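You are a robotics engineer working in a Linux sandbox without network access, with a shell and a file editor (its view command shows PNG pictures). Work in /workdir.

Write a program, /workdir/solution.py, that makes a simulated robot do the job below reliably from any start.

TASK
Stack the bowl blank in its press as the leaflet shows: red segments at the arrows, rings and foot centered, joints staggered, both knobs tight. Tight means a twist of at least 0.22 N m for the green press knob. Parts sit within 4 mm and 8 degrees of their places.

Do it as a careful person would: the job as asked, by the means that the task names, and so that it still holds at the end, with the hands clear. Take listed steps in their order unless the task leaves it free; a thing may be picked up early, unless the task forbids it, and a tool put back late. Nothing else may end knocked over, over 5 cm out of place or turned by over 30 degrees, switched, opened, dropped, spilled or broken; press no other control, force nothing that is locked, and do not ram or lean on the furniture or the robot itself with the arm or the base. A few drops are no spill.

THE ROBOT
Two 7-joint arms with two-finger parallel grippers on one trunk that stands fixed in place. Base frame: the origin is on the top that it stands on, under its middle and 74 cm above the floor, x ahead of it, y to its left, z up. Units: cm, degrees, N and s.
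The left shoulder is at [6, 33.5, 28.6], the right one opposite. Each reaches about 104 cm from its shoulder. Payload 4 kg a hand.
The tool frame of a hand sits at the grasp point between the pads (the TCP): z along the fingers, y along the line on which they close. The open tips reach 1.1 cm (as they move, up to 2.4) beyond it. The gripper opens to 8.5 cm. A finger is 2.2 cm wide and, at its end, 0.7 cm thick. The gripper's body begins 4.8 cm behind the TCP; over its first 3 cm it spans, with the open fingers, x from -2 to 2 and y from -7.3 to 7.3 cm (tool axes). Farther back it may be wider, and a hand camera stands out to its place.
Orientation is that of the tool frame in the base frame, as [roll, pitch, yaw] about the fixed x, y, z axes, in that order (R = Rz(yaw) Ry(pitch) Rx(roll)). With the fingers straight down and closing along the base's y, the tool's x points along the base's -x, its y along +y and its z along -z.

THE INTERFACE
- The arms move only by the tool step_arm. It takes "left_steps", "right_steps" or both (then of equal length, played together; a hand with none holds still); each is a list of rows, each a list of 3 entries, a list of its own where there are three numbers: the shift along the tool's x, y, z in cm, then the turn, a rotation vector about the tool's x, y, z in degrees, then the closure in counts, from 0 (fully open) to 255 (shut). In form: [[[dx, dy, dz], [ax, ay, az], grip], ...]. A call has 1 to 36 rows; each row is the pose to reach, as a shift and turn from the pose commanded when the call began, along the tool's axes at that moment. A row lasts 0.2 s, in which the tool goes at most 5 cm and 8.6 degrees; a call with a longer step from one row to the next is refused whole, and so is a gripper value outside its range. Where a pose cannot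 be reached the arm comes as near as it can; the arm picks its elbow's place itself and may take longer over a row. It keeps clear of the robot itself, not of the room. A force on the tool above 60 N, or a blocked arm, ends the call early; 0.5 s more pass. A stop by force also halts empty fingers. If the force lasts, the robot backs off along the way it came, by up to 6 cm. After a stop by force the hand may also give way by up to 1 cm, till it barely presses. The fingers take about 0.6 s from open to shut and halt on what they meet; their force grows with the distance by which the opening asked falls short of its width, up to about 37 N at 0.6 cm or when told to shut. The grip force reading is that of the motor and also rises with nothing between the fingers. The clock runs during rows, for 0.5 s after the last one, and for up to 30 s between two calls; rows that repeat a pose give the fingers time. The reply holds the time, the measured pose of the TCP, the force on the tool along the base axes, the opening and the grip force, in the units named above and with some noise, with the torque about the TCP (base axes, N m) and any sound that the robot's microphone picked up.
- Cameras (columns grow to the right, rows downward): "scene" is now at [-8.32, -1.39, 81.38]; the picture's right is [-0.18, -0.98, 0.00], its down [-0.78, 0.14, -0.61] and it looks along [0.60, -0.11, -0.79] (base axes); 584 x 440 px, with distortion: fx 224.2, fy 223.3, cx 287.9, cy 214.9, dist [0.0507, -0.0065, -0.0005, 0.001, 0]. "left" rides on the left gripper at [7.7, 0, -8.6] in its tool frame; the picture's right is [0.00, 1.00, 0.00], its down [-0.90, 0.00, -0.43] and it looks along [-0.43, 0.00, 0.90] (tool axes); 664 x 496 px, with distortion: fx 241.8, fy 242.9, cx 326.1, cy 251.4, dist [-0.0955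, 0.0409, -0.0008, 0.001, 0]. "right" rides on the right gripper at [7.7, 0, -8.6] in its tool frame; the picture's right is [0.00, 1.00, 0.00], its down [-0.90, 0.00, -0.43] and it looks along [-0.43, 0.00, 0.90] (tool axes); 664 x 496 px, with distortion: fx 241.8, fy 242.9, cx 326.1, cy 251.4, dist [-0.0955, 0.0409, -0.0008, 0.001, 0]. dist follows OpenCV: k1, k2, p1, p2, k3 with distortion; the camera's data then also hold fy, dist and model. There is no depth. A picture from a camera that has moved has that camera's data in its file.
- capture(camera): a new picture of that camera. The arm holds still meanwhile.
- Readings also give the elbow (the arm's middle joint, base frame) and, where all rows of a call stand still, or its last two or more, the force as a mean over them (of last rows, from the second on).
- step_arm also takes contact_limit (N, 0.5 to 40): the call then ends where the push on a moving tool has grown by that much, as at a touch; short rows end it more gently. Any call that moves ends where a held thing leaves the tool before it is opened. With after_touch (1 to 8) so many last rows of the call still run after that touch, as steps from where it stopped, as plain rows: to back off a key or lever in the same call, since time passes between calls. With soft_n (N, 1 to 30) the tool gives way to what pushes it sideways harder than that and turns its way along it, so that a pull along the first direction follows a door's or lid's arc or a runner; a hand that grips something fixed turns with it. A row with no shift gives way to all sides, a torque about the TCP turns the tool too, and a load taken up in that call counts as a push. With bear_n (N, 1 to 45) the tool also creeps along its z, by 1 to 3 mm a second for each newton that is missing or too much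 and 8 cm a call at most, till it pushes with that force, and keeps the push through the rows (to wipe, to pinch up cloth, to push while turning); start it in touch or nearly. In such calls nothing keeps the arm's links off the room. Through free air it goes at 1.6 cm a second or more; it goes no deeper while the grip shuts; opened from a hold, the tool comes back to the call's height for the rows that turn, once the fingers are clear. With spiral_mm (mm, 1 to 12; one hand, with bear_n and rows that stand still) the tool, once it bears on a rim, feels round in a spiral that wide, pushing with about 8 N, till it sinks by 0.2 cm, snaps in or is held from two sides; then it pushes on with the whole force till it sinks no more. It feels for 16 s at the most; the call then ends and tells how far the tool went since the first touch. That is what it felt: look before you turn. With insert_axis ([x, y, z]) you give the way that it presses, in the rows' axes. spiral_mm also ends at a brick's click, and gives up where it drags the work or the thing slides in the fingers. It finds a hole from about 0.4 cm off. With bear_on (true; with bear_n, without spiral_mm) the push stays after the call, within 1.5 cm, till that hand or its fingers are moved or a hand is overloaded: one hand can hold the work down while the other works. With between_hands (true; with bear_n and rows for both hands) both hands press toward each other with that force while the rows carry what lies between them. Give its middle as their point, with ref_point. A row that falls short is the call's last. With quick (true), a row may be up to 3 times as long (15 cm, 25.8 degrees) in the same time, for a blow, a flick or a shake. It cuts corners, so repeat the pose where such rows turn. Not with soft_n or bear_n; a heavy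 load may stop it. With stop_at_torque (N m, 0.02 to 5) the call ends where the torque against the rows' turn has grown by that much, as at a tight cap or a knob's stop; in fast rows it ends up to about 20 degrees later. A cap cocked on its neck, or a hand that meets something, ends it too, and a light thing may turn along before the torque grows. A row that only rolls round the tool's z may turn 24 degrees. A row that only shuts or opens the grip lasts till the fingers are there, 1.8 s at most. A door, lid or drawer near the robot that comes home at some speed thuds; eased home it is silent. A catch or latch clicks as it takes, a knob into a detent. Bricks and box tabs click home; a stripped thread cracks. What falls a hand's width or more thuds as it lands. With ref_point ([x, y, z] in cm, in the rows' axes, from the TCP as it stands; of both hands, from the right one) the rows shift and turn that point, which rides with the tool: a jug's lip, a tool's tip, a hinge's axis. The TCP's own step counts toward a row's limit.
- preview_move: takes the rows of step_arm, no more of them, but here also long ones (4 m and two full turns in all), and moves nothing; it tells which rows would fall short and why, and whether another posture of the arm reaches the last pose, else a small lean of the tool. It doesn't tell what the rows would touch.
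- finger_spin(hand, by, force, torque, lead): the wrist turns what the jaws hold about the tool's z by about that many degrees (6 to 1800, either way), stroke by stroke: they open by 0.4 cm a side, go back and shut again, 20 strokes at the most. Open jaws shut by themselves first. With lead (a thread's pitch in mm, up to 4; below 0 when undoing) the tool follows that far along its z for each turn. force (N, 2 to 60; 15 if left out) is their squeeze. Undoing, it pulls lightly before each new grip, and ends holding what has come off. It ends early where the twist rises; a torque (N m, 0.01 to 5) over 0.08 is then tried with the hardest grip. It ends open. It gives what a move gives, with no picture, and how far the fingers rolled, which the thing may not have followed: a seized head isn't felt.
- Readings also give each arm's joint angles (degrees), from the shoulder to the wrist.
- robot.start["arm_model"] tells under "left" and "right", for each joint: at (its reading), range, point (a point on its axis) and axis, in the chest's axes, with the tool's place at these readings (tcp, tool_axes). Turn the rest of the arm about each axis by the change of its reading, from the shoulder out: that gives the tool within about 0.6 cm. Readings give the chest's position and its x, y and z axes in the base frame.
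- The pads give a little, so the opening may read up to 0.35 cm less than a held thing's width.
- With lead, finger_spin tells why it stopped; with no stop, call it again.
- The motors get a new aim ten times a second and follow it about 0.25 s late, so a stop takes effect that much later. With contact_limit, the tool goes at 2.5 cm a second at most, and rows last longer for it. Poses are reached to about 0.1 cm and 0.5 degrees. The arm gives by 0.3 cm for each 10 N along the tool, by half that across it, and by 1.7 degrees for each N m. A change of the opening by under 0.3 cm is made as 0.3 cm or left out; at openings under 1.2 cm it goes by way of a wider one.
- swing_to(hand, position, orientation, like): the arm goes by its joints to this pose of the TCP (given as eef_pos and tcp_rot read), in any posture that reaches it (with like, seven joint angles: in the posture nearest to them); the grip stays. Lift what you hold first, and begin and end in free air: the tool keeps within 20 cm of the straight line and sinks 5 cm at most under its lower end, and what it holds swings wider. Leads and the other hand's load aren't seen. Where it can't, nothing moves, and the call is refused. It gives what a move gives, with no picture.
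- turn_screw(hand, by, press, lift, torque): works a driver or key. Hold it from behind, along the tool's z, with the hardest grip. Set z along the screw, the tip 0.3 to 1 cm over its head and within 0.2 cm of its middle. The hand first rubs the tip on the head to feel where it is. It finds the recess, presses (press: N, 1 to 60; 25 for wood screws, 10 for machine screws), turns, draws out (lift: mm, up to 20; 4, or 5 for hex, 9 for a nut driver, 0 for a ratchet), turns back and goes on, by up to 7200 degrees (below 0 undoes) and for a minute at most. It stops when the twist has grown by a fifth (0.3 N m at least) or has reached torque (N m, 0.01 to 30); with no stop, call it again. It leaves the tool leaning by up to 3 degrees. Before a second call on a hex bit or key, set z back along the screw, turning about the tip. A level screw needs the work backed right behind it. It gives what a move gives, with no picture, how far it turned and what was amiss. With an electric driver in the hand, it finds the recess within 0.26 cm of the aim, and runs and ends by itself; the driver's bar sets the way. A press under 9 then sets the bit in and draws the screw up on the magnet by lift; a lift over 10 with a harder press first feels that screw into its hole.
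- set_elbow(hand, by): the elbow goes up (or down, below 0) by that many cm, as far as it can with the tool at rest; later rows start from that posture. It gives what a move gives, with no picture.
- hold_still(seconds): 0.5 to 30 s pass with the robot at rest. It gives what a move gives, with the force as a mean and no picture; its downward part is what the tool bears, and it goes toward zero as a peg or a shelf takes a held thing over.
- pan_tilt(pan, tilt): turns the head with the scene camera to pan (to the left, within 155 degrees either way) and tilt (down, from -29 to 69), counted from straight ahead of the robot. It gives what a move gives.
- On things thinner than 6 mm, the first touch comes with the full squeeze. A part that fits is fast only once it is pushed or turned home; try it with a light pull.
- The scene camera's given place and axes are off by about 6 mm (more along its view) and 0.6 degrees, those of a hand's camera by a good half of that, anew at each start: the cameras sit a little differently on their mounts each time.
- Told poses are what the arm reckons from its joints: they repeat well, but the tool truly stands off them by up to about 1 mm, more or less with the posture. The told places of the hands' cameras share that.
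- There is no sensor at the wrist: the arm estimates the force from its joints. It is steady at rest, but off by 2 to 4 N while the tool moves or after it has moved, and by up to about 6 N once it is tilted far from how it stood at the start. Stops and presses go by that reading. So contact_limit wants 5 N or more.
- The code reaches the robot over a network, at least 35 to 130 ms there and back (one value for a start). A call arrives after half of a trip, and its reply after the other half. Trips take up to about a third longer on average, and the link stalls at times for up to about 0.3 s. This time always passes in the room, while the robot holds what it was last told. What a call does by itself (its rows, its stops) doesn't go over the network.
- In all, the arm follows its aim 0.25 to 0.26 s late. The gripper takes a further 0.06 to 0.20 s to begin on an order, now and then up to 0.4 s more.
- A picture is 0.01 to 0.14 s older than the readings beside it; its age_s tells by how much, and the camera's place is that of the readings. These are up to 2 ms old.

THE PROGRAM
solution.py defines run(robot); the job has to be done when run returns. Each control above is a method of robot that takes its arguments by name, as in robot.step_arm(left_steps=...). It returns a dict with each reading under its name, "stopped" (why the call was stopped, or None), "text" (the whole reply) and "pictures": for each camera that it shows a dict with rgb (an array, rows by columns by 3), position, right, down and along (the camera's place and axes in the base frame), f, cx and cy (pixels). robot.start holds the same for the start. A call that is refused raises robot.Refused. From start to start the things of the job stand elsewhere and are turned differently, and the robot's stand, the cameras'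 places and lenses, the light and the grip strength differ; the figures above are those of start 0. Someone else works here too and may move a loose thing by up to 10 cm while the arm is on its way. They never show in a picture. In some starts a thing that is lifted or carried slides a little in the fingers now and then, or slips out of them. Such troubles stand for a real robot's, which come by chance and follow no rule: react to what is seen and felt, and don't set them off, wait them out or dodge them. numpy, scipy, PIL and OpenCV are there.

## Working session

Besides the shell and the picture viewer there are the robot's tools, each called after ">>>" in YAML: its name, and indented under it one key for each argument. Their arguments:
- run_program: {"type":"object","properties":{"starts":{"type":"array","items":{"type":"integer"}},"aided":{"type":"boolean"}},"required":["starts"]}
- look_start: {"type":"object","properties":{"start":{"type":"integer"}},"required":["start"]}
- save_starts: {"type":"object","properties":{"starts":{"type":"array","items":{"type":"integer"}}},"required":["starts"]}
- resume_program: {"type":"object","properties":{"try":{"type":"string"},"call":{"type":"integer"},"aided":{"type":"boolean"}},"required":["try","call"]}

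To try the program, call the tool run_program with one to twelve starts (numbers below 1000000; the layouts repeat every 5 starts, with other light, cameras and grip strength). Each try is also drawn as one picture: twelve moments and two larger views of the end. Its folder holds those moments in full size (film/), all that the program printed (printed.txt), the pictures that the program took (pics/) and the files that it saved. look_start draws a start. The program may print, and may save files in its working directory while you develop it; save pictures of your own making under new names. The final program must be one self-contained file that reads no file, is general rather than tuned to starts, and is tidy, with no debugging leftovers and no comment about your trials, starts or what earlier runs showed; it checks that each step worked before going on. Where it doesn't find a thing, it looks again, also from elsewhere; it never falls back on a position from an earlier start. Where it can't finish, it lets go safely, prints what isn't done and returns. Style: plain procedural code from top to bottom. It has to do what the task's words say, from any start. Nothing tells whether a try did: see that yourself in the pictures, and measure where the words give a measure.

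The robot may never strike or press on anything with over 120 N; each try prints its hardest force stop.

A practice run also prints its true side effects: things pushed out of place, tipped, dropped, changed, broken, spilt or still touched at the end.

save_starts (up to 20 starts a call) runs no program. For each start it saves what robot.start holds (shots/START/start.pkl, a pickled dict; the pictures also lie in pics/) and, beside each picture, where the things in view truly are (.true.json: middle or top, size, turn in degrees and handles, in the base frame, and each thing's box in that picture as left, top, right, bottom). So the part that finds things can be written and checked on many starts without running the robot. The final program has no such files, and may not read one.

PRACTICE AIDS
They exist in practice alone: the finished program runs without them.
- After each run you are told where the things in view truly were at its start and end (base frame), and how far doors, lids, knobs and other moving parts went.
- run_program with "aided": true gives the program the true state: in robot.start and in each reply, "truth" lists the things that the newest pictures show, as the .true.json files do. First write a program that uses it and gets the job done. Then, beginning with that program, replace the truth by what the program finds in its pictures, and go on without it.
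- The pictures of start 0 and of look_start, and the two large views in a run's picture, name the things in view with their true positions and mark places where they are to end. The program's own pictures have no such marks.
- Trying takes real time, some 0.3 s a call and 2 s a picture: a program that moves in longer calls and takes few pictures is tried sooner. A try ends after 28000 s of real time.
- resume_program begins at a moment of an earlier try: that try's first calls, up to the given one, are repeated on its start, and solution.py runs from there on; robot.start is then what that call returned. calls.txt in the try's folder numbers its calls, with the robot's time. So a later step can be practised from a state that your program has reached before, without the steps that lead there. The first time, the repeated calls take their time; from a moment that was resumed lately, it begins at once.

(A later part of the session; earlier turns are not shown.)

```bash
cd /workdir; ls runs | tail -20; wc -l src/*; cat src/e_task.py
```

```text
002_start1
003_start0
004_start0
005_start0
006_start0
007_start0
008_start0
009_start0
010_start0
011_start0
012_start0
013_start0
014_start0
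015_start0
016_start1
016_start2
016_start3
016_start4
016_start6
016_start7
  216 src/a_shapes.py
  236 src/b_vision.py
  209 src/c_motion.py
  184 src/d_find.py
  462 src/e_task.py
   12 src/z_debug.py
 1319 total


# ---------------------------------------------------------------- picking and placing

HOVER_FIT = 0.68
STROKE = 160
# The twist asked of a knob, in N m: the 0.22 of the task, and a margin for the error of the arm's estimate.
TWIST = 0.45


def grip_spec(kind):
    """Where a kind is held: the point on its top, the width there, how deep the tips go, the tilts to try."""
    if kind in SEGMENTS:
        return dict(point=(0, 0, 2.2), width=2.4, depth=1.42, sides=(90, -90), tilts=(30, 20, 10, 0, 40), turns=[0])
    return {
        "large ring": dict(point=(5.9, 0, 1.8), width=2.6, depth=1.6, sides=(90, -90), tilts=(10, 0), turns=range(0, 360, 30)),
        "small ring": dict(point=(4.5, 0, 1.8), width=3.0, depth=1.6, sides=(90, -90), tilts=(10, 0), turns=range(0, 360, 30)),
        "foot": dict(point=(0, 0, 2.8), width=4.4, depth=1.4, sides=(0,), tilts=(10, 0, 20), turns=range(0, 360, 30)),
        "bar": dict(point=(0, 0, 2.2), width=3.6, depth=2.0, sides=(0,), tilts=(25, 35, 15), turns=(0, 180)),
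        "knob": dict(point=(0, 0, 3.0), width=3.75, depth=2.5, sides=(0,), tilts=(0,), turns=range(0, 360, 60)),
    }[kind]


def grasp_on(kind, side, tilt):
    """The tool's pose in the frame of the part."""
    spec, lean = grip_spec(kind), np.radians(tilt)
    back = tip_length(spec["width"]) + (1.1 * np.sin(lean) - spec["depth"]) / np.cos(lean)
    return pointing(spec["point"], side, tilt) @ pose((0, 0, -back))


def ways(kind, place, things, play, roll=None):
    """For each way to hold a part that sits at this place: the cost of each of its like-looking turns."""
    spec, result = grip_spec(kind), {}
    for side, tilt, turn in itertools.product(spec["sides"], spec["tilts"], spec["turns"]):
        tool = place @ level(0, 0, 0, turn) @ grasp_on(kind, side, tilt)
        tight = crowding(tool, spec["width"] + play, things)
        for hand in HANDS:
            result.setdefault((hand, side, tilt), {})[turn] = (
                tight + strain(hand, tool) + 0.5 * strain(hand, raised(tool, TRAVEL_Z))
                + 0.002 * abs(wrapped(heading(tool) - heading(state["aim"][hand])))
                + (0 if roll is None else 0.05 * abs(wrapped(heading(tool) - bearing(hand, tool) - roll))))
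    return result


def best_choice(kind, picks, puts):
    """The part, seat and way to do next: the hardest pair of the best matching of parts to seats."""
    def cost(way, i, j):
        return (min(picks[i][way].values()) + min(puts[j][way].values())
                + 0.5 * grip_spec(kind)["tilts"].index(way[2]) + 2 * (way[0] in state["parked"]))

    best = [[min((cost(way, i, j), way) for way in picks[i]) for j in range(len(puts))] for i in range(len(picks))]
    pairs = zip(*linear_sum_assignment([[entry[0] for entry in row] for row in best]))
    choices = [(best[i][j][0], i, j, best[i][j][1]) for i, j in pairs if best[i][j][0] < 100]
    return max(choices)[1:] if choices else None


def plan(kind, seats):
    """Chooses a part, a seat, a hand and a grasp that the arm can carry out."""
    parts = loose(kind)
    for _ in range(2):
        picks = [ways(kind, part["pose"], surroundings(part), 1.4) for part in parts]
        puts = [ways(kind, state["press"] @ seat, surroundings(), 0.8, 80 if kind == "knob" else None) for seat in seats]
        for _ in range(12):
            choice = best_choice(kind, picks, puts)
            if choice is None:
                break
            i, j, way = choice
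            hand, grasp = way[0], grasp_on(kind, *way[1:])
            pick_turn, put_turn = (min(costs, key=costs.get) for costs in (picks[i][way], puts[j][way]))
            place, seat = parts[i]["pose"] @ level(0, 0, 0, pick_turn), seats[j] @ level(0, 0, 0, put_turn)
            make_room(hand)
            if in_reach(hand, [place @ grasp, state["press"] @ seat @ grasp]):
                log("PLAN", kind, show(place), "seat", show(seat), way, "cost %.1f %.1f" % (picks[i][way][pick_turn], puts[j][way][put_turn]))  #D
                parts[i]["pose"] = place
                return parts[i], j, seat, hand, grasp
            if in_reach(hand, [place @ grasp]):
                puts[j][way][put_turn] = 100
            else:
                picks[i][way][pick_turn] = 100
        for hand in HANDS:
            park(hand)
    raise RuntimeError(f"no way was found to bring a {kind} to its place")


def forget(part):
    state["loose"] = [other for other in state["loose"] if other is not part]
    state["last seen"][part["kind"]], state["views"] = part["pose"][:3, 3], []


def holding(hand, kind):
    return abs(reading(hand, "width") - grip_spec(kind)["width"] + 0.1) < 0.45


def let_go(hand, kind, play=0.8):
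    set_opening(hand, grip_spec(kind)["width"] + play)
    state["held"].pop(hand, None)
    move(hand, shifted(state["aim"][hand], (0, 0, 3 + grip_spec(kind)["depth"])), 1.5)


def pick(hand, part, grasp):
    """Takes a loose part. Tells whether the hand now holds it."""
    kind = part["kind"]
    spec = grip_spec(kind)
    state["opening"][hand] = spec["width"] + 1.4
    if not travel(hand, shifted(part["pose"] @ grasp, (0, 0, spec["depth"] + 2.5))):
        return False
    view = look(hand)
    place, share = fit(kind, part["pose"], [view], RESTING * (1, 1, 0.3, 1, 1, 1), surroundings(part))
    log("pick", kind, show(place), "%.2f" % share, "moved", place[:3, 3] - part["pose"][:3, 3])  #D
    if share < HOVER_FIT:
        log("NOTE not there", kind, "%.2f" % share)  #D
        forget(part)
        return False
    part["pose"] = settled(place)
    if not note_colour(part, view) or part["kind"] != kind:
        log("NOTE colour", kind, part["kind"])  #D
        return False
    goal = part["pose"] @ grasp
    move(hand, shifted(goal, (0, 0, spec["depth"] + 1)), touching=True)
    forget(part)
    if move(hand, goal, 0.5, contact_limit=10):
        set_opening(hand, spec["width"] - 0.8)
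        if holding(hand, kind):
            state["held"][hand] = dict(kind=kind, pose=inverse(grasp), origin=part["pose"], slid=False)
            return True
    log("NOTE grasp failed", kind)  #D
    let_go(hand, kind, 1.4)
    return False


def held_pose(hand, tool):
    return tool @ state["held"][hand]["pose"]


def tool_for(hand, place):
    return place @ inverse(state["held"][hand]["pose"])


def gap_above(hand, place):
    return held_pose(hand, measured(hand))[2, 3] - place[2, 3]


def sight_held(hand):
    """Measures how the part sits in the hand: as before, or slid along the pads and turned between them."""
    view, held = look(hand), state["held"][hand]
    kind, tool = held["kind"], view["tool"]
    part, share = fit(kind, tool @ held["pose"], [view], np.array([0.1, 0.1, 0.02, 0.3, 0.3, 0.7]), reaches=NEAR)
    if share < 0.9:
        closing = np.abs(inverse(held["pose"])[:3, 1]) > 0.7
        slack = np.r_[np.where(closing, 0.1, 0.4), np.where(closing, 6, 0.5)]
        guesses = [tool @ pose((x, 0, z), (0, turn, 0)) @ held["pose"] for x in np.arange(-0.9, 1, 0.3)
                   for z in np.arange(0, 1.9, 0.3) for turn in range(-15, 16, 5)]
        slid, slid_share = best_fit(kind, guesses, [view], slack)
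        log("slide? %.2f %.2f" % (share, slid_share))  #D
        if slid_share > share + 0.12:
            part, share, held["slid"] = slid, slid_share, True
            log("NOTE slid", kind, "%.2f" % share, (inverse(tool) @ part @ inverse(held["pose"]))[:3, 3], turn_of(inverse(tool) @ part @ inverse(held["pose"])))  #D
    change = inverse(tool @ held["pose"]) @ part  #D
    log("held", kind, show(part), "%.2f" % share, "change", change[:3, 3], turn_of(change))  #D
    if share > 0.55:
        held["pose"] = inverse(tool) @ part
    return view, share > 0.55


def lower(hand, place, start):
    """Lowers the held part from start cm above the place. Gives how far above it the part came to rest."""
    goal = tool_for(hand, place)
    move(hand, shifted(goal, (0, 0, start)), 0.6, touching=True)
    move(hand, shifted(goal, (0, 0, -0.12 - 0.2 * state["held"][hand]["slid"])), 0.15, touching=True, contact_limit=7)
    log("lowered: gap %.2f" % gap_above(hand, place))  #D
    return gap_above(hand, place)


def set_down(hand):
    """Takes the held part back to where it lay and lets go of it there."""
    held = state["held"][hand]
    kind, place = held["kind"], held["origin"]
    log("NOTE set down", kind)  #D
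    if travel(hand, shifted(tool_for(hand, place), (0, 0, 4))) and holding(hand, kind):
        sight_held(hand)
        move(hand, shifted(tool_for(hand, place), (0, 0, -0.3)), 0.25, touching=True, contact_limit=6)
    let_go(hand, kind, 1.4)
    state["last seen"][kind], state["views"] = measured(hand)[:3, 3], []


def put_segment(hand, kind, place):
    """Brings a held segment into the groove; between neighbours it comes in from outside, like a wedge."""
    if kind == "pale segment":
        outside = tool_for(hand, place @ pose((0.35, 0, 0)))
        move(hand, shifted(outside, (0, 0, 2.6)), touching=True)
        if not move(hand, shifted(outside, (0, 0, 0.9)), 0.3, touching=True, contact_limit=7):
            return False
    return lower(hand, place, 0.9) < 0.3


def put_flat(hand, kind, place):
    return lower(hand, place, 0.4) < 0.3


def put_bar(hand, kind, place):
    return lower(hand, place, ROD_TOP + 0.3 - place[2, 3]) < 0.3


def put_knob(hand, kind, place):
    """Sets the held knob over the tip of its rod and turns it until the thread holds against a light pull."""
    tip = raised(place, ROD_TOP)
    move(hand, shifted(tool_for(hand, tip), (0, 0, 0.3)), touching=True)
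    move(hand, shifted(tool_for(hand, tip), (0, 0, -0.8)), 0.1, touching=True, contact_limit=6)
    log("knob touch %.2f" % gap_above(hand, tip))  #D
    if gap_above(hand, tip) > -0.22:
        return False
    sunk = held_pose(hand, measured(hand))
    follow(hand, [tool_for(hand, sunk @ level(0, 0, 0, -angle)) for angle in range(8, STROKE + 1, 8)], touching=True, bear_n=5)
    forget_aim(hand)
    turned = state["aim"][hand]
    move(hand, shifted(turned, (0, 0, 0.3)), 0.1, touching=True)
    log("knob pull %.2f" % apart(measured(hand), turned))  #D
    caught = measured(hand)[2, 3] - turned[2, 3] < 0.17
    move(hand, turned, touching=True)
    return caught


def knob_on_rod(hand, seat):
    """The pose of the knob on this rod, from a new view, and its height above its seat."""
    view = look(hand)
    refit_press(view, [("knob", state["press"] @ seat)])
    guesses = [state["press"] @ seat @ level(0, 0, z, yaw) for z in (-0.3, 0, 0.3, 0.6, 0.9) for yaw in range(0, 60, 10)]
    place, share = best_fit("knob", guesses, [view], np.array([0.3, 0.3, 0.3, 1, 1, 20]))
    log("knob seen", show(inverse(state["press"]) @ place), "%.2f" % share)  #D
    if share < 0.6:
        raise RuntimeError("a knob is not seen on its rod")
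    return level(*place[:3, 3], yaw_of(place)), place[2, 3] - seat[2, 3]


def twist(hand, angle, step, **options):
    """Rolls the hand clockwise, following the thread. Tells whether it got all the way."""
    angles = np.linspace(0, angle, int(np.ceil(abs(angle) / step)) + 1)[1:]
    lead = THREAD_MM / 3600 * (angle > 0)
    return follow(hand, [state["aim"][hand] @ pose((0, 0, lead * a), (0, 0, a)) for a in angles], touching=True, **options)


def take_knob(hand, knob):
    """Grips the knob by two pairs of lobes, with the wrist wound back for a stroke."""
    width = grip_spec("knob")["width"]
    if state["opening"][hand] < width + 1.4:
        set_opening(hand, width + 1.4)
    along = bearing(hand, state["aim"][hand])
    wanted = along + 80 + wrapped(yaw_of(knob) - along - 80, 60)
    twist(hand, wrapped(heading(state["aim"][hand]) - along) - (wanted - along), 14)
    lift_elbow(hand)
    if not move(hand, level(*knob[:3, 3], wanted) @ grasp_on("knob", 0, 0), 0.5, contact_limit=12):
        return False
    set_opening(hand, width - 0.8)
    return abs(reading(hand, "width") - width) < 0.35


def knob_in_hand(hand):
    return level(*(state["aim"][hand] @ inverse(grasp_on("knob", 0, 0)))[:3, 3], heading(state["aim"][hand]))


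def run_down(hand, seat):
    """Screws a started knob down until it is about to touch the bar."""
    for _ in range(5):
        set_opening(hand, grip_spec("knob")["width"] + 1.4)
        knob, height = knob_on_rod(hand, seat)
        strokes = round((height - 0.04) / (THREAD_MM / 10) * 360 / STROKE)
        if strokes < 1:
            return
        for _ in range(min(strokes, 8)):
            if not take_knob(hand, knob) or not twist(hand, STROKE, 14, stop_at_torque=TWIST):
                break
            knob = knob_in_hand(hand)
    raise RuntimeError("a knob does not run down its rod")


def holds_twist(hand, idle):
    """Winds the wrist on by single degrees. Tells whether the knob stands against the twist, also at rest."""
    for _ in range(8):
        twist(hand, 1, 1)
        call("hold_still", seconds=1)
        log("   twist %.2f" % (reading(hand, "ft_torque")[2] - idle))  #D
        if reading(hand, "ft_torque")[2] - idle > TWIST:
            return True
    return False


def tighten(hand, seat):
    """Turns a knob on slowly, by one stroke at most. Gives how far it went if it ended tight, else None."""
    make_room(hand)
    state["opening"][hand] = grip_spec("knob")["width"] + 1.4
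    above = shifted(state["press"] @ seat @ grasp_on("knob", 0, 0), (0, 0, 4.5))
    travel(hand, pointing(above[:3, 3], bearing(hand, above) + 80))
    knob, _ = knob_on_rod(hand, seat)
    tight, turned = False, 0
    if take_knob(hand, knob):
        idle, start = reading(hand, "ft_torque")[2], heading(state["aim"][hand])
        while not tight and turned < STROKE - 10:
            tight = not twist(hand, min(54, STROKE - turned), 1.5, stop_at_torque=TWIST) and holds_twist(hand, idle)
            turned = wrapped(start - heading(state["aim"][hand]) - 90) + 90
            log("tighten", turned, tight, reading(hand, "ft_torque")[2] - idle)  #D
    forget_aim(hand)
    let_go(hand, "knob", 1.4)
    return turned if tight else None


def clamp():
    """Tightens the knobs in turn, so that the bar stays level, until both are found tight."""
    knobs, settled_count = state["knobs"][::-1], 0
    for hand, seat in knobs * 6:
        turned = tighten(hand, seat)
        settled_count = 0 if turned is None else settled_count + 1 if turned < 15 else 1
        if settled_count == len(knobs):
            return
    raise RuntimeError("the knobs did not come tight")


def hover_height(kind, seat):
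    if kind in ("bar", "knob"):
        return ROD_TOP + 0.7 - seat[2, 3]
    return {"red segment": 1.3, "dark segment": 1.3, "pale segment": 2.8}.get(kind, 1.0)


def line_up(hand, seat):
    """Looks at the held part and the press, and goes to just above the seat. Gives the seat as seen, or None."""
    kind = state["held"][hand]["kind"]
    for _ in range(4):
        view, seen = sight_held(hand)
        press = refit_press(view, [(kind, held_pose(hand, view["tool"]))])
        if not seen or press is None or not holding(hand, kind):
            return None
        hover = shifted(tool_for(hand, press @ seat), (0, 0, hover_height(kind, seat)))
        if apart(hover, state["aim"][hand]) < 0.45 and np.linalg.norm(turn_of(inverse(hover) @ state["aim"][hand])) < 2:
            return press @ seat
        over = raised(hover, max(hover[2, 3], state["aim"][hand][2, 3]))
        follow(hand, between(state["aim"][hand], over) + between(over, hover, stride=3))
    return None


def deliver(hand, seat):
    """Carries the held part to its seat and puts it in. Tells whether it is in; if not, the hand ends empty."""
    kind = state["held"][hand]["kind"]
    put = put_segment if kind in SEGMENTS else {"bar": put_bar, "knob": put_knob}.get(kind, put_flat)
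    if travel(hand, raised(tool_for(hand, state["press"] @ seat), TRAVEL_Z + 1)):
        for offset in [(0, 0), (0.1, 0), (-0.1, 0), (0, 0.1), (0, -0.1)]:
            place = line_up(hand, seat)
            if place is None:
                break
            if put(hand, kind, place @ pose((*offset, 0))) and holding(hand, kind):
                return True
            log("NOTE put failed", kind, offset)  #D
            move(hand, shifted(state["aim"][hand], (0, 0, hover_height(kind, seat) - gap_above(hand, place))), 1)
    if holding(hand, kind):
        set_down(hand)
    else:
        log("NOTE LOST", kind, show(measured(hand)), state["readings"]["text"][-200:])  #D
        del state["held"][hand]
        state["last seen"][kind], state["views"] = measured(hand)[:3, 3], []
    return False


def seated(hand, kind, seat):
    """Looks whether the part that was let go sits in its place. If not, it counts as loose again."""
    view = look(hand)
    refit_press(view, [(kind, state["press"] @ seat)])
    place, share = fit(kind, state["press"] @ seat, [view], np.array([0.5, 0.5, 0.3, 3, 3, 5]), surroundings())
    error = inverse(state["press"] @ seat) @ place
    log("PLACED", kind, "%.2f" % share, "error", error[:3, 3], turn_of(error))  #D
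    if share > 0.6 and np.linalg.norm(error[:3, 3]) < 0.3 and np.linalg.norm(turn_of(error)) < 5:
        return True
    log("NOTE not seated", kind)  #D
    state["last seen"][kind] = place[:3, 3]
    if share > 0.6:
        state["loose"].append(dict(kind=kind, pose=settled(place)))
    return False


def install(kind, seats):
    """Brings one part of the kind to each of the seats, which are poses in the frame of the press."""
    seats, setbacks = list(seats), 0
    while seats:
        survey(kind, len(seats))
        if not loose(kind):
            raise RuntimeError(f"a {kind} was not found")
        part, index, seat, hand, grasp = plan(kind, seats)
        done = pick(hand, part, grasp) and deliver(hand, seat)
        if done and kind == "knob":
            del state["held"][hand]
            run_down(hand, seat)
            state["knobs"].append((hand, seat))
        if done:
            let_go(hand, kind)
        if done and (kind == "knob" or seated(hand, kind, seat)):
            state["stack"].append((kind, seat))
            seats.pop(index)
            checkpoint()  #D
        elif (setbacks := setbacks + 1) > 8:
            raise RuntimeError(f"a {kind} could not be brought to its place")


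# ---------------------------------------------------------------- the job

def begin(robot):
    state.clear()
    state.update({"robot": robot, "readings": dict(robot.start), "views": [], "loose": [], "stack": [], "parked": set(),
                  "held": {}, "aim": {}, "aim readings": {}, "camera on tool": {}, "shoulder": {}, "mount": {},
                  "tint": {}, "opening": {}, "knobs": [], "last seen": {}})
    for hand in HANDS:
        forget_aim(hand)
        picture = robot.start["pictures"][hand]
        state["shoulder"][hand] = np.array(robot.start["chest position"]) + robot.start["arm_model"][hand]["point"][1]
        state["camera on tool"][hand] = inverse(measured(hand)) @ make_view(hand, picture, WIDE)["told"]
        state["mount"][hand], state["tint"][hand], state["opening"][hand] = np.eye(4), np.zeros(3), WIDE
        state["views"].append(make_view(hand, picture, WIDE))


def groove_seats(angles):
    return [level(0, 0, 0, angle) @ pose((GROOVE_RADIUS, 0, BOARD_TOP)) for angle in angles]


def work():
    first_views = state["views"]
    state["press"] = find_press(first_views[::-1])
    for hand in ("left", "right"):
        if not calibrate_hand(hand):
            raise RuntimeError("the press could not be measured")
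    arrows = np.array(arrow_angles(state["views"]))
    state["views"] = first_views + state["views"]
    for kind, count in (("knob", 2), ("foot", 1), ("large ring", 1), ("small ring", 1), ("bar", 1),
                        ("pale segment", 6), ("dark segment", 3), ("red segment", 3)):
        for view in state["views"][::-1]:
            if len(loose(kind)) < count:
                discover(view, kind)
    for kind, count in (("pale segment", 6), ("dark segment", 3), ("red segment", 3)):
        survey(kind, count)
    state["arrows"] = arrows  #D
    build(arrows)


def run(robot):
    begin(robot)
    try:
        work()
        print("The blank is stacked and both knobs are tight.")
    except (RuntimeError, robot.Refused) as trouble:
        print(f"Not finished: {trouble}.")
        for hand in list(state["held"]):
            set_down(hand)
    for hand in HANDS:
        park(hand)


def build(arrows):
    for kind, seats in (("red segment", groove_seats(arrows)),
                        ("dark segment", groove_seats(arrows + 60)),
                        ("pale segment", groove_seats(np.r_[arrows + 30, arrows + 90])),
                        ("large ring", [level(0, 0, 4.3, 15)]),
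                        ("small ring", [level(0, 0, 6.1)]),
                        ("foot", [level(0, 0, 7.9)]),
                        ("bar", [level(0, 0, 10.7)]),
                        ("knob", [level(x, 0, 12.9) for x in (-ROD_X, ROD_X)])):
        install(kind, [seat for seat in seats if all(apart(seat, place) > 1 for _, place in state["stack"])])
    clamp()
```

```bash
cd /workdir; cat src/c_motion.py; cat src/z_debug.py
```

```text
# ---------------------------------------------------------------- moving

HANDS = ("right", "left")
UPPER_ARM, FOREARM, WRIST_BACK = 42.0, 31.4, 30.9
TRAVEL_Z, WIDE = 20.0, 8.5


def call(control, **arguments):
    reply = getattr(state["robot"], control)(**arguments)
    state["readings"].update(reply)
    state["calls"] = state.get("calls", 0) + 1  #D
    return reply


def reading(hand, name):
    return np.array(state["readings"][f"{hand}_{name}"], float)


def measured(hand):
    tool = pose(reading(hand, "eef_pos"))
    tool[:3, :3] = Rotation.from_euler("xyz", reading(hand, "tcp_rot"), degrees=True).as_matrix()
    return tool


def look(hand):
    """A new view, placed so that it agrees with the reading of the tool."""
    view = make_view(hand, call("capture", camera=hand)["pictures"][hand], float(reading(hand, "width")))
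    offset = reading(hand, "eef_pos") - view["tool"][:3, 3]
    view["told"], view["tool"] = shifted(view["told"], offset), shifted(view["tool"], offset)
    log("offset", offset)  #D
    state["views"] = state["views"][-9:] + [view]
    log("look", hand, state["calls"], view["width"])  #D
    return view


def pointing(position, yaw, tilt=0.0):
    """Fingers down with the camera's side toward yaw; tilt leans the wrist away from the camera."""
    return pose(position, (0, 0, yaw)) @ pose(turn=(0, -tilt, 0)) @ pose(turn=(180, 0, 0))


def heading(tool):
    return np.degrees(np.arctan2(tool[0, 1], -tool[1, 1]))


def arm_line(hand, tool):
    """From the shoulder to the wrist."""
    return mapped(tool, (0, 0, -WRIST_BACK)) - state["shoulder"][hand]


def high_elbow(hand, tool):
    """From the shoulder to the elbow, when the elbow is as high as it can be."""
    line = arm_line(hand, tool)
    length = np.linalg.norm(line)
    bend = np.arccos(np.clip((length ** 2 + UPPER_ARM ** 2 - FOREARM ** 2) / (2 * length * UPPER_ARM), -1, 1))
    rise = bend + np.arcsin(line[2] / length)
    return UPPER_ARM * np.r_[np.cos(rise) * line[:2] / np.linalg.norm(line[:2]), np.sin(rise)]


def bearing(hand, tool):
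    line = arm_line(hand, tool)
    return np.degrees(np.arctan2(line[1], line[0]))


def roll_change(hand, start, goal, turn):
    """About how far the wrist's last joint turns on the way."""
    return (1 if hand == "right" else -1) * (turn - wrapped(bearing(hand, goal) - bearing(hand, start)))


def between(start, goal, turn=None, stride=4.0, swing=8.4):
    """Poses along the straight way, turning by turn about the vertical (the short way if left out)."""
    turn = wrapped(heading(goal) - heading(start)) if turn is None else turn
    rest = turn_of(inverse(start) @ level(0, 0, 0, -turn) @ goal)
    count = int(np.ceil(max(apart(start, goal) / stride, (abs(turn) + np.linalg.norm(rest)) / swing, 1)))
    poses = []
    for share in np.arange(1, count + 1) / count:
        poses.append(level(0, 0, 0, share * turn) @ start @ pose(turn=share * rest))
        poses[-1][:3, 3] = start[:3, 3] + share * (goal[:3, 3] - start[:3, 3])
    return poses


def route(hand, start, goal, roll, height=TRAVEL_Z, **pace):
    """Up, across and down, turning where the arm is freest. Gives the poses and the wrist's roll after them."""
    short = wrapped(heading(goal) - heading(start))
    turn = min((short, short - 360, short + 360), key=lambda t: abs(roll + roll_change(hand, start, goal, t)))
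    first, last = (raised(tool, max(height, tool[2, 3])) for tool in (start, goal))
    way = np.linspace(first[:3, 3], last[:3, 3], 9)
    spot = min(way, key=lambda point: abs(np.linalg.norm(point[:2] - state["shoulder"][hand][:2]) - 47))
    before, after = shifted(first, spot - way[0]), shifted(last, spot - way[-1])
    legs = ((start, first, 0), (first, before, 0), (before, after, turn), (after, last, 0), (last, goal, 0))
    poses = [tool for leg in legs if leg[2] or not np.allclose(*leg[:2]) for tool in between(*leg, **pace)] or [goal]
    return poses, roll + roll_change(hand, start, goal, turn)


def rows_for(hand, poses):
    origin, counts = inverse(state["aim"][hand]), int(np.clip(round((8.48 - state["opening"][hand]) * 30), 0, 255))
    return {f"{hand}_steps": [[(origin @ tool)[:3, 3].tolist(), turn_of(origin @ tool).tolist(), counts] for tool in poses]}


def forget_aim(hand):
    state["aim"][hand], state["aim readings"][hand] = measured(hand), 1


def follow(hand, poses, touching=False, **options):
    """Runs the poses and keeps track of the pose last commanded. Tells whether the hand got there."""
    for first in range(0, len(poses), 36):
        reply = call("step_arm", **rows_for(hand, poses[first:first + 36]), **options)
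        aim = poses[first:first + 36][-1]
        error = np.r_[measured(hand)[:3, 3] - aim[:3, 3], turn_of(measured(hand) @ inverse(aim))]
        log("  move", hand[0], aim[:3, 3], "h%.0f" % heading(aim), "err", error, "F", reading(hand, "contact_force"), "w", reading(hand, "width"), "j", reading(hand, "joint angles").round(), "el", reading(hand, "elbow")[2], options or "", reply["stopped"] or "", extra(reply))  #D
        if reply["stopped"] or not touching and (np.linalg.norm(error[:3]) > 0.4 or np.linalg.norm(error[3:]) > 2):
            forget_aim(hand)
            return False
        if not touching:
            state["aim readings"][hand] = min(state["aim readings"][hand] + 1, 8)
            aim = nudged(aim, error / state["aim readings"][hand])
        state["aim"][hand] = aim
    return True


def move(hand, goal, stride=4.0, **options):
    return follow(hand, between(state["aim"][hand], goal, stride=stride), **options)


def set_opening(hand, width):
    state["opening"][hand] = width
    follow(hand, [state["aim"][hand]], touching=True)


def lift_elbow(hand):
    """Keeps the elbow high, clear of what stands on the bench."""
    sag = state["shoulder"][hand][2] + high_elbow(hand, state["aim"][hand])[2] - reading(hand, "elbow")[2]
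    if sag > 5:
        reply = call("set_elbow", hand=hand, by=float(sag - 1))
        log("  elbow", hand, sag, reading(hand, "elbow"), measured(hand)[:3, 3] - state["aim"][hand][:3, 3], extra(reply))  #D
        state["aim readings"][hand] = 1


def in_reach(hand, goals):
    start, roll, poses = state["aim"][hand], reading(hand, "joint angles")[6], []
    for goal in goals:
        leg, roll = route(hand, start, goal, roll, stride=100, swing=90)
        start, poses = goal, poses + leg
    text = call("preview_move", **rows_for(hand, poses))["text"]
    if "fall short" in text: log("  preview", text[:300])  #D
    return "fall short" not in text


def park(hand):
    """Takes the hand out to its own side and, there, unwinds the arm's joints."""
    if hand in state["parked"]:
        return
    shoulder = state["shoulder"][hand]
    outward = np.sign(shoulder[1])
    spot = pointing((shoulder[0] + 45, shoulder[1] + 12 * outward, 32), 15 * outward)
    if not travel(hand, spot) or np.abs(reading(hand, "joint angles")[[0, 2, 4]]).max() > 45:
        move(hand, raised(state["aim"][hand], spot[2, 3]))
        try:
            call("swing_to", hand=hand, position=spot[:3, 3].tolist(), like=[0, 20, 0, 80, 0, 80, 0],
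                 orientation=Rotation.from_matrix(spot[:3, :3]).as_euler("xyz", degrees=True).tolist())
            log("  swing", hand, reading(hand, "joint angles"), extra(state["readings"]))  #D
        except state["robot"].Refused as refusal:
            print(f"The {hand} arm stays as it is: {refusal}")
        forget_aim(hand)
    state["parked"].add(hand)


def make_room(hand):
    """Sends the other hand out of the way."""
    park(HANDS[1 - HANDS.index(hand)])
    state["parked"].discard(hand)


def travel(hand, goal, height=TRAVEL_Z):
    """Goes to the goal by way of free air. Where the arm only lagged behind, it goes on from there."""
    for _ in range(3):
        near = np.linalg.norm((state["aim"][hand] - goal)[:2, 3]) < 1 and abs(wrapped(heading(state["aim"][hand]) - heading(goal))) < 5
        poses, _ = route(hand, state["aim"][hand], goal, reading(hand, "joint angles")[6], 0 if near else height)
        if follow(hand, poses):
            lift_elbow(hand)
            return True
        if state["readings"]["stopped"]:
            break
    return False


def strain(hand, tool):
    """How awkward the pose is for this arm; 100 or more is out of its reach."""
    line, elbow = arm_line(hand, tool), high_elbow(hand, tool)
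    length = np.linalg.norm(line)
    forward = np.degrees(np.arcsin(elbow[:2] @ line[:2] / np.linalg.norm(line[:2]) / UPPER_ARM))
    wrist_bend = np.degrees(np.arccos(np.clip((line - elbow) @ tool[:3, 2] / FOREARM, -1, 1)))
    roll = abs(wrapped(heading(tool) - bearing(hand, tool)))
    to_arm = min(np.linalg.norm(mapped(tool, (9, 0, -11))[:2] - shoulder[:2]) for shoulder in state["shoulder"].values())
    return (100 * (not 25.3 < length < 71.5 or wrist_bend > 114) + 0.4 * max(0, 33 - length, length - 63)
            + 0.2 * max(0, 10 - forward) + 0.15 * max(0, wrist_bend - 95) + 0.06 * max(0, roll - 135)
            + 0.5 * max(0, 18 - to_arm))


def crowding(tool, width, things):
    """How tight it is for the hand among the things; 100 or more means that it would touch one."""
    points = np.vstack([mapped(place, np.vstack([SHAPES[kind]["edges"][:, :3], SHAPES[kind]["face"],
                                                 SHAPES[kind].get("spikes", np.zeros((0, 3)))]))
                        for kind, place in things])
    points = mapped(inverse(tool), points)
    points = np.vstack([points[np.linalg.norm(points, axis=1) < 20], (50, 50, 50)])
    gaps = [(points @ planes[:, :3].T + planes[:, 3]).max(1).min() for planes in hand_solids(round(width, 1))]
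    return 100 * (min(gaps[:2]) < 0.1 or min(gaps[2:]) < 0.25) + 4 * max(0, 1.3 - min(gaps[2:]))


np.set_printoptions(suppress=True, precision=2, linewidth=250)
def log(*a):
    with open("log.txt", "a") as f: print("[%s %.0fs]" % (state.get("calls", 0), state["readings"].get("time", 0)), *a, file=f)
    if str(a[0])[:4] in ("PLAC", "NOTE"): print(*a)
def show(T): return None if T is None else '(%.2f %.2f %.2f | yaw %.1f lean %.1f)' % (*T[:3, 3], yaw_of(T), lean_of(T))
def extra(reply):
    return " | ".join(l for l in reply["text"].split("\n") if l and not l.startswith(("time", "left_", "right_", "chest", "head")) and "joints allow" not in l)
def checkpoint():
    import pickle
    pickle.dump({k: v for k, v in state.items() if k not in ("robot", "views", "readings")}, open("state_%03d.pkl" % state["calls"], "wb"))
```

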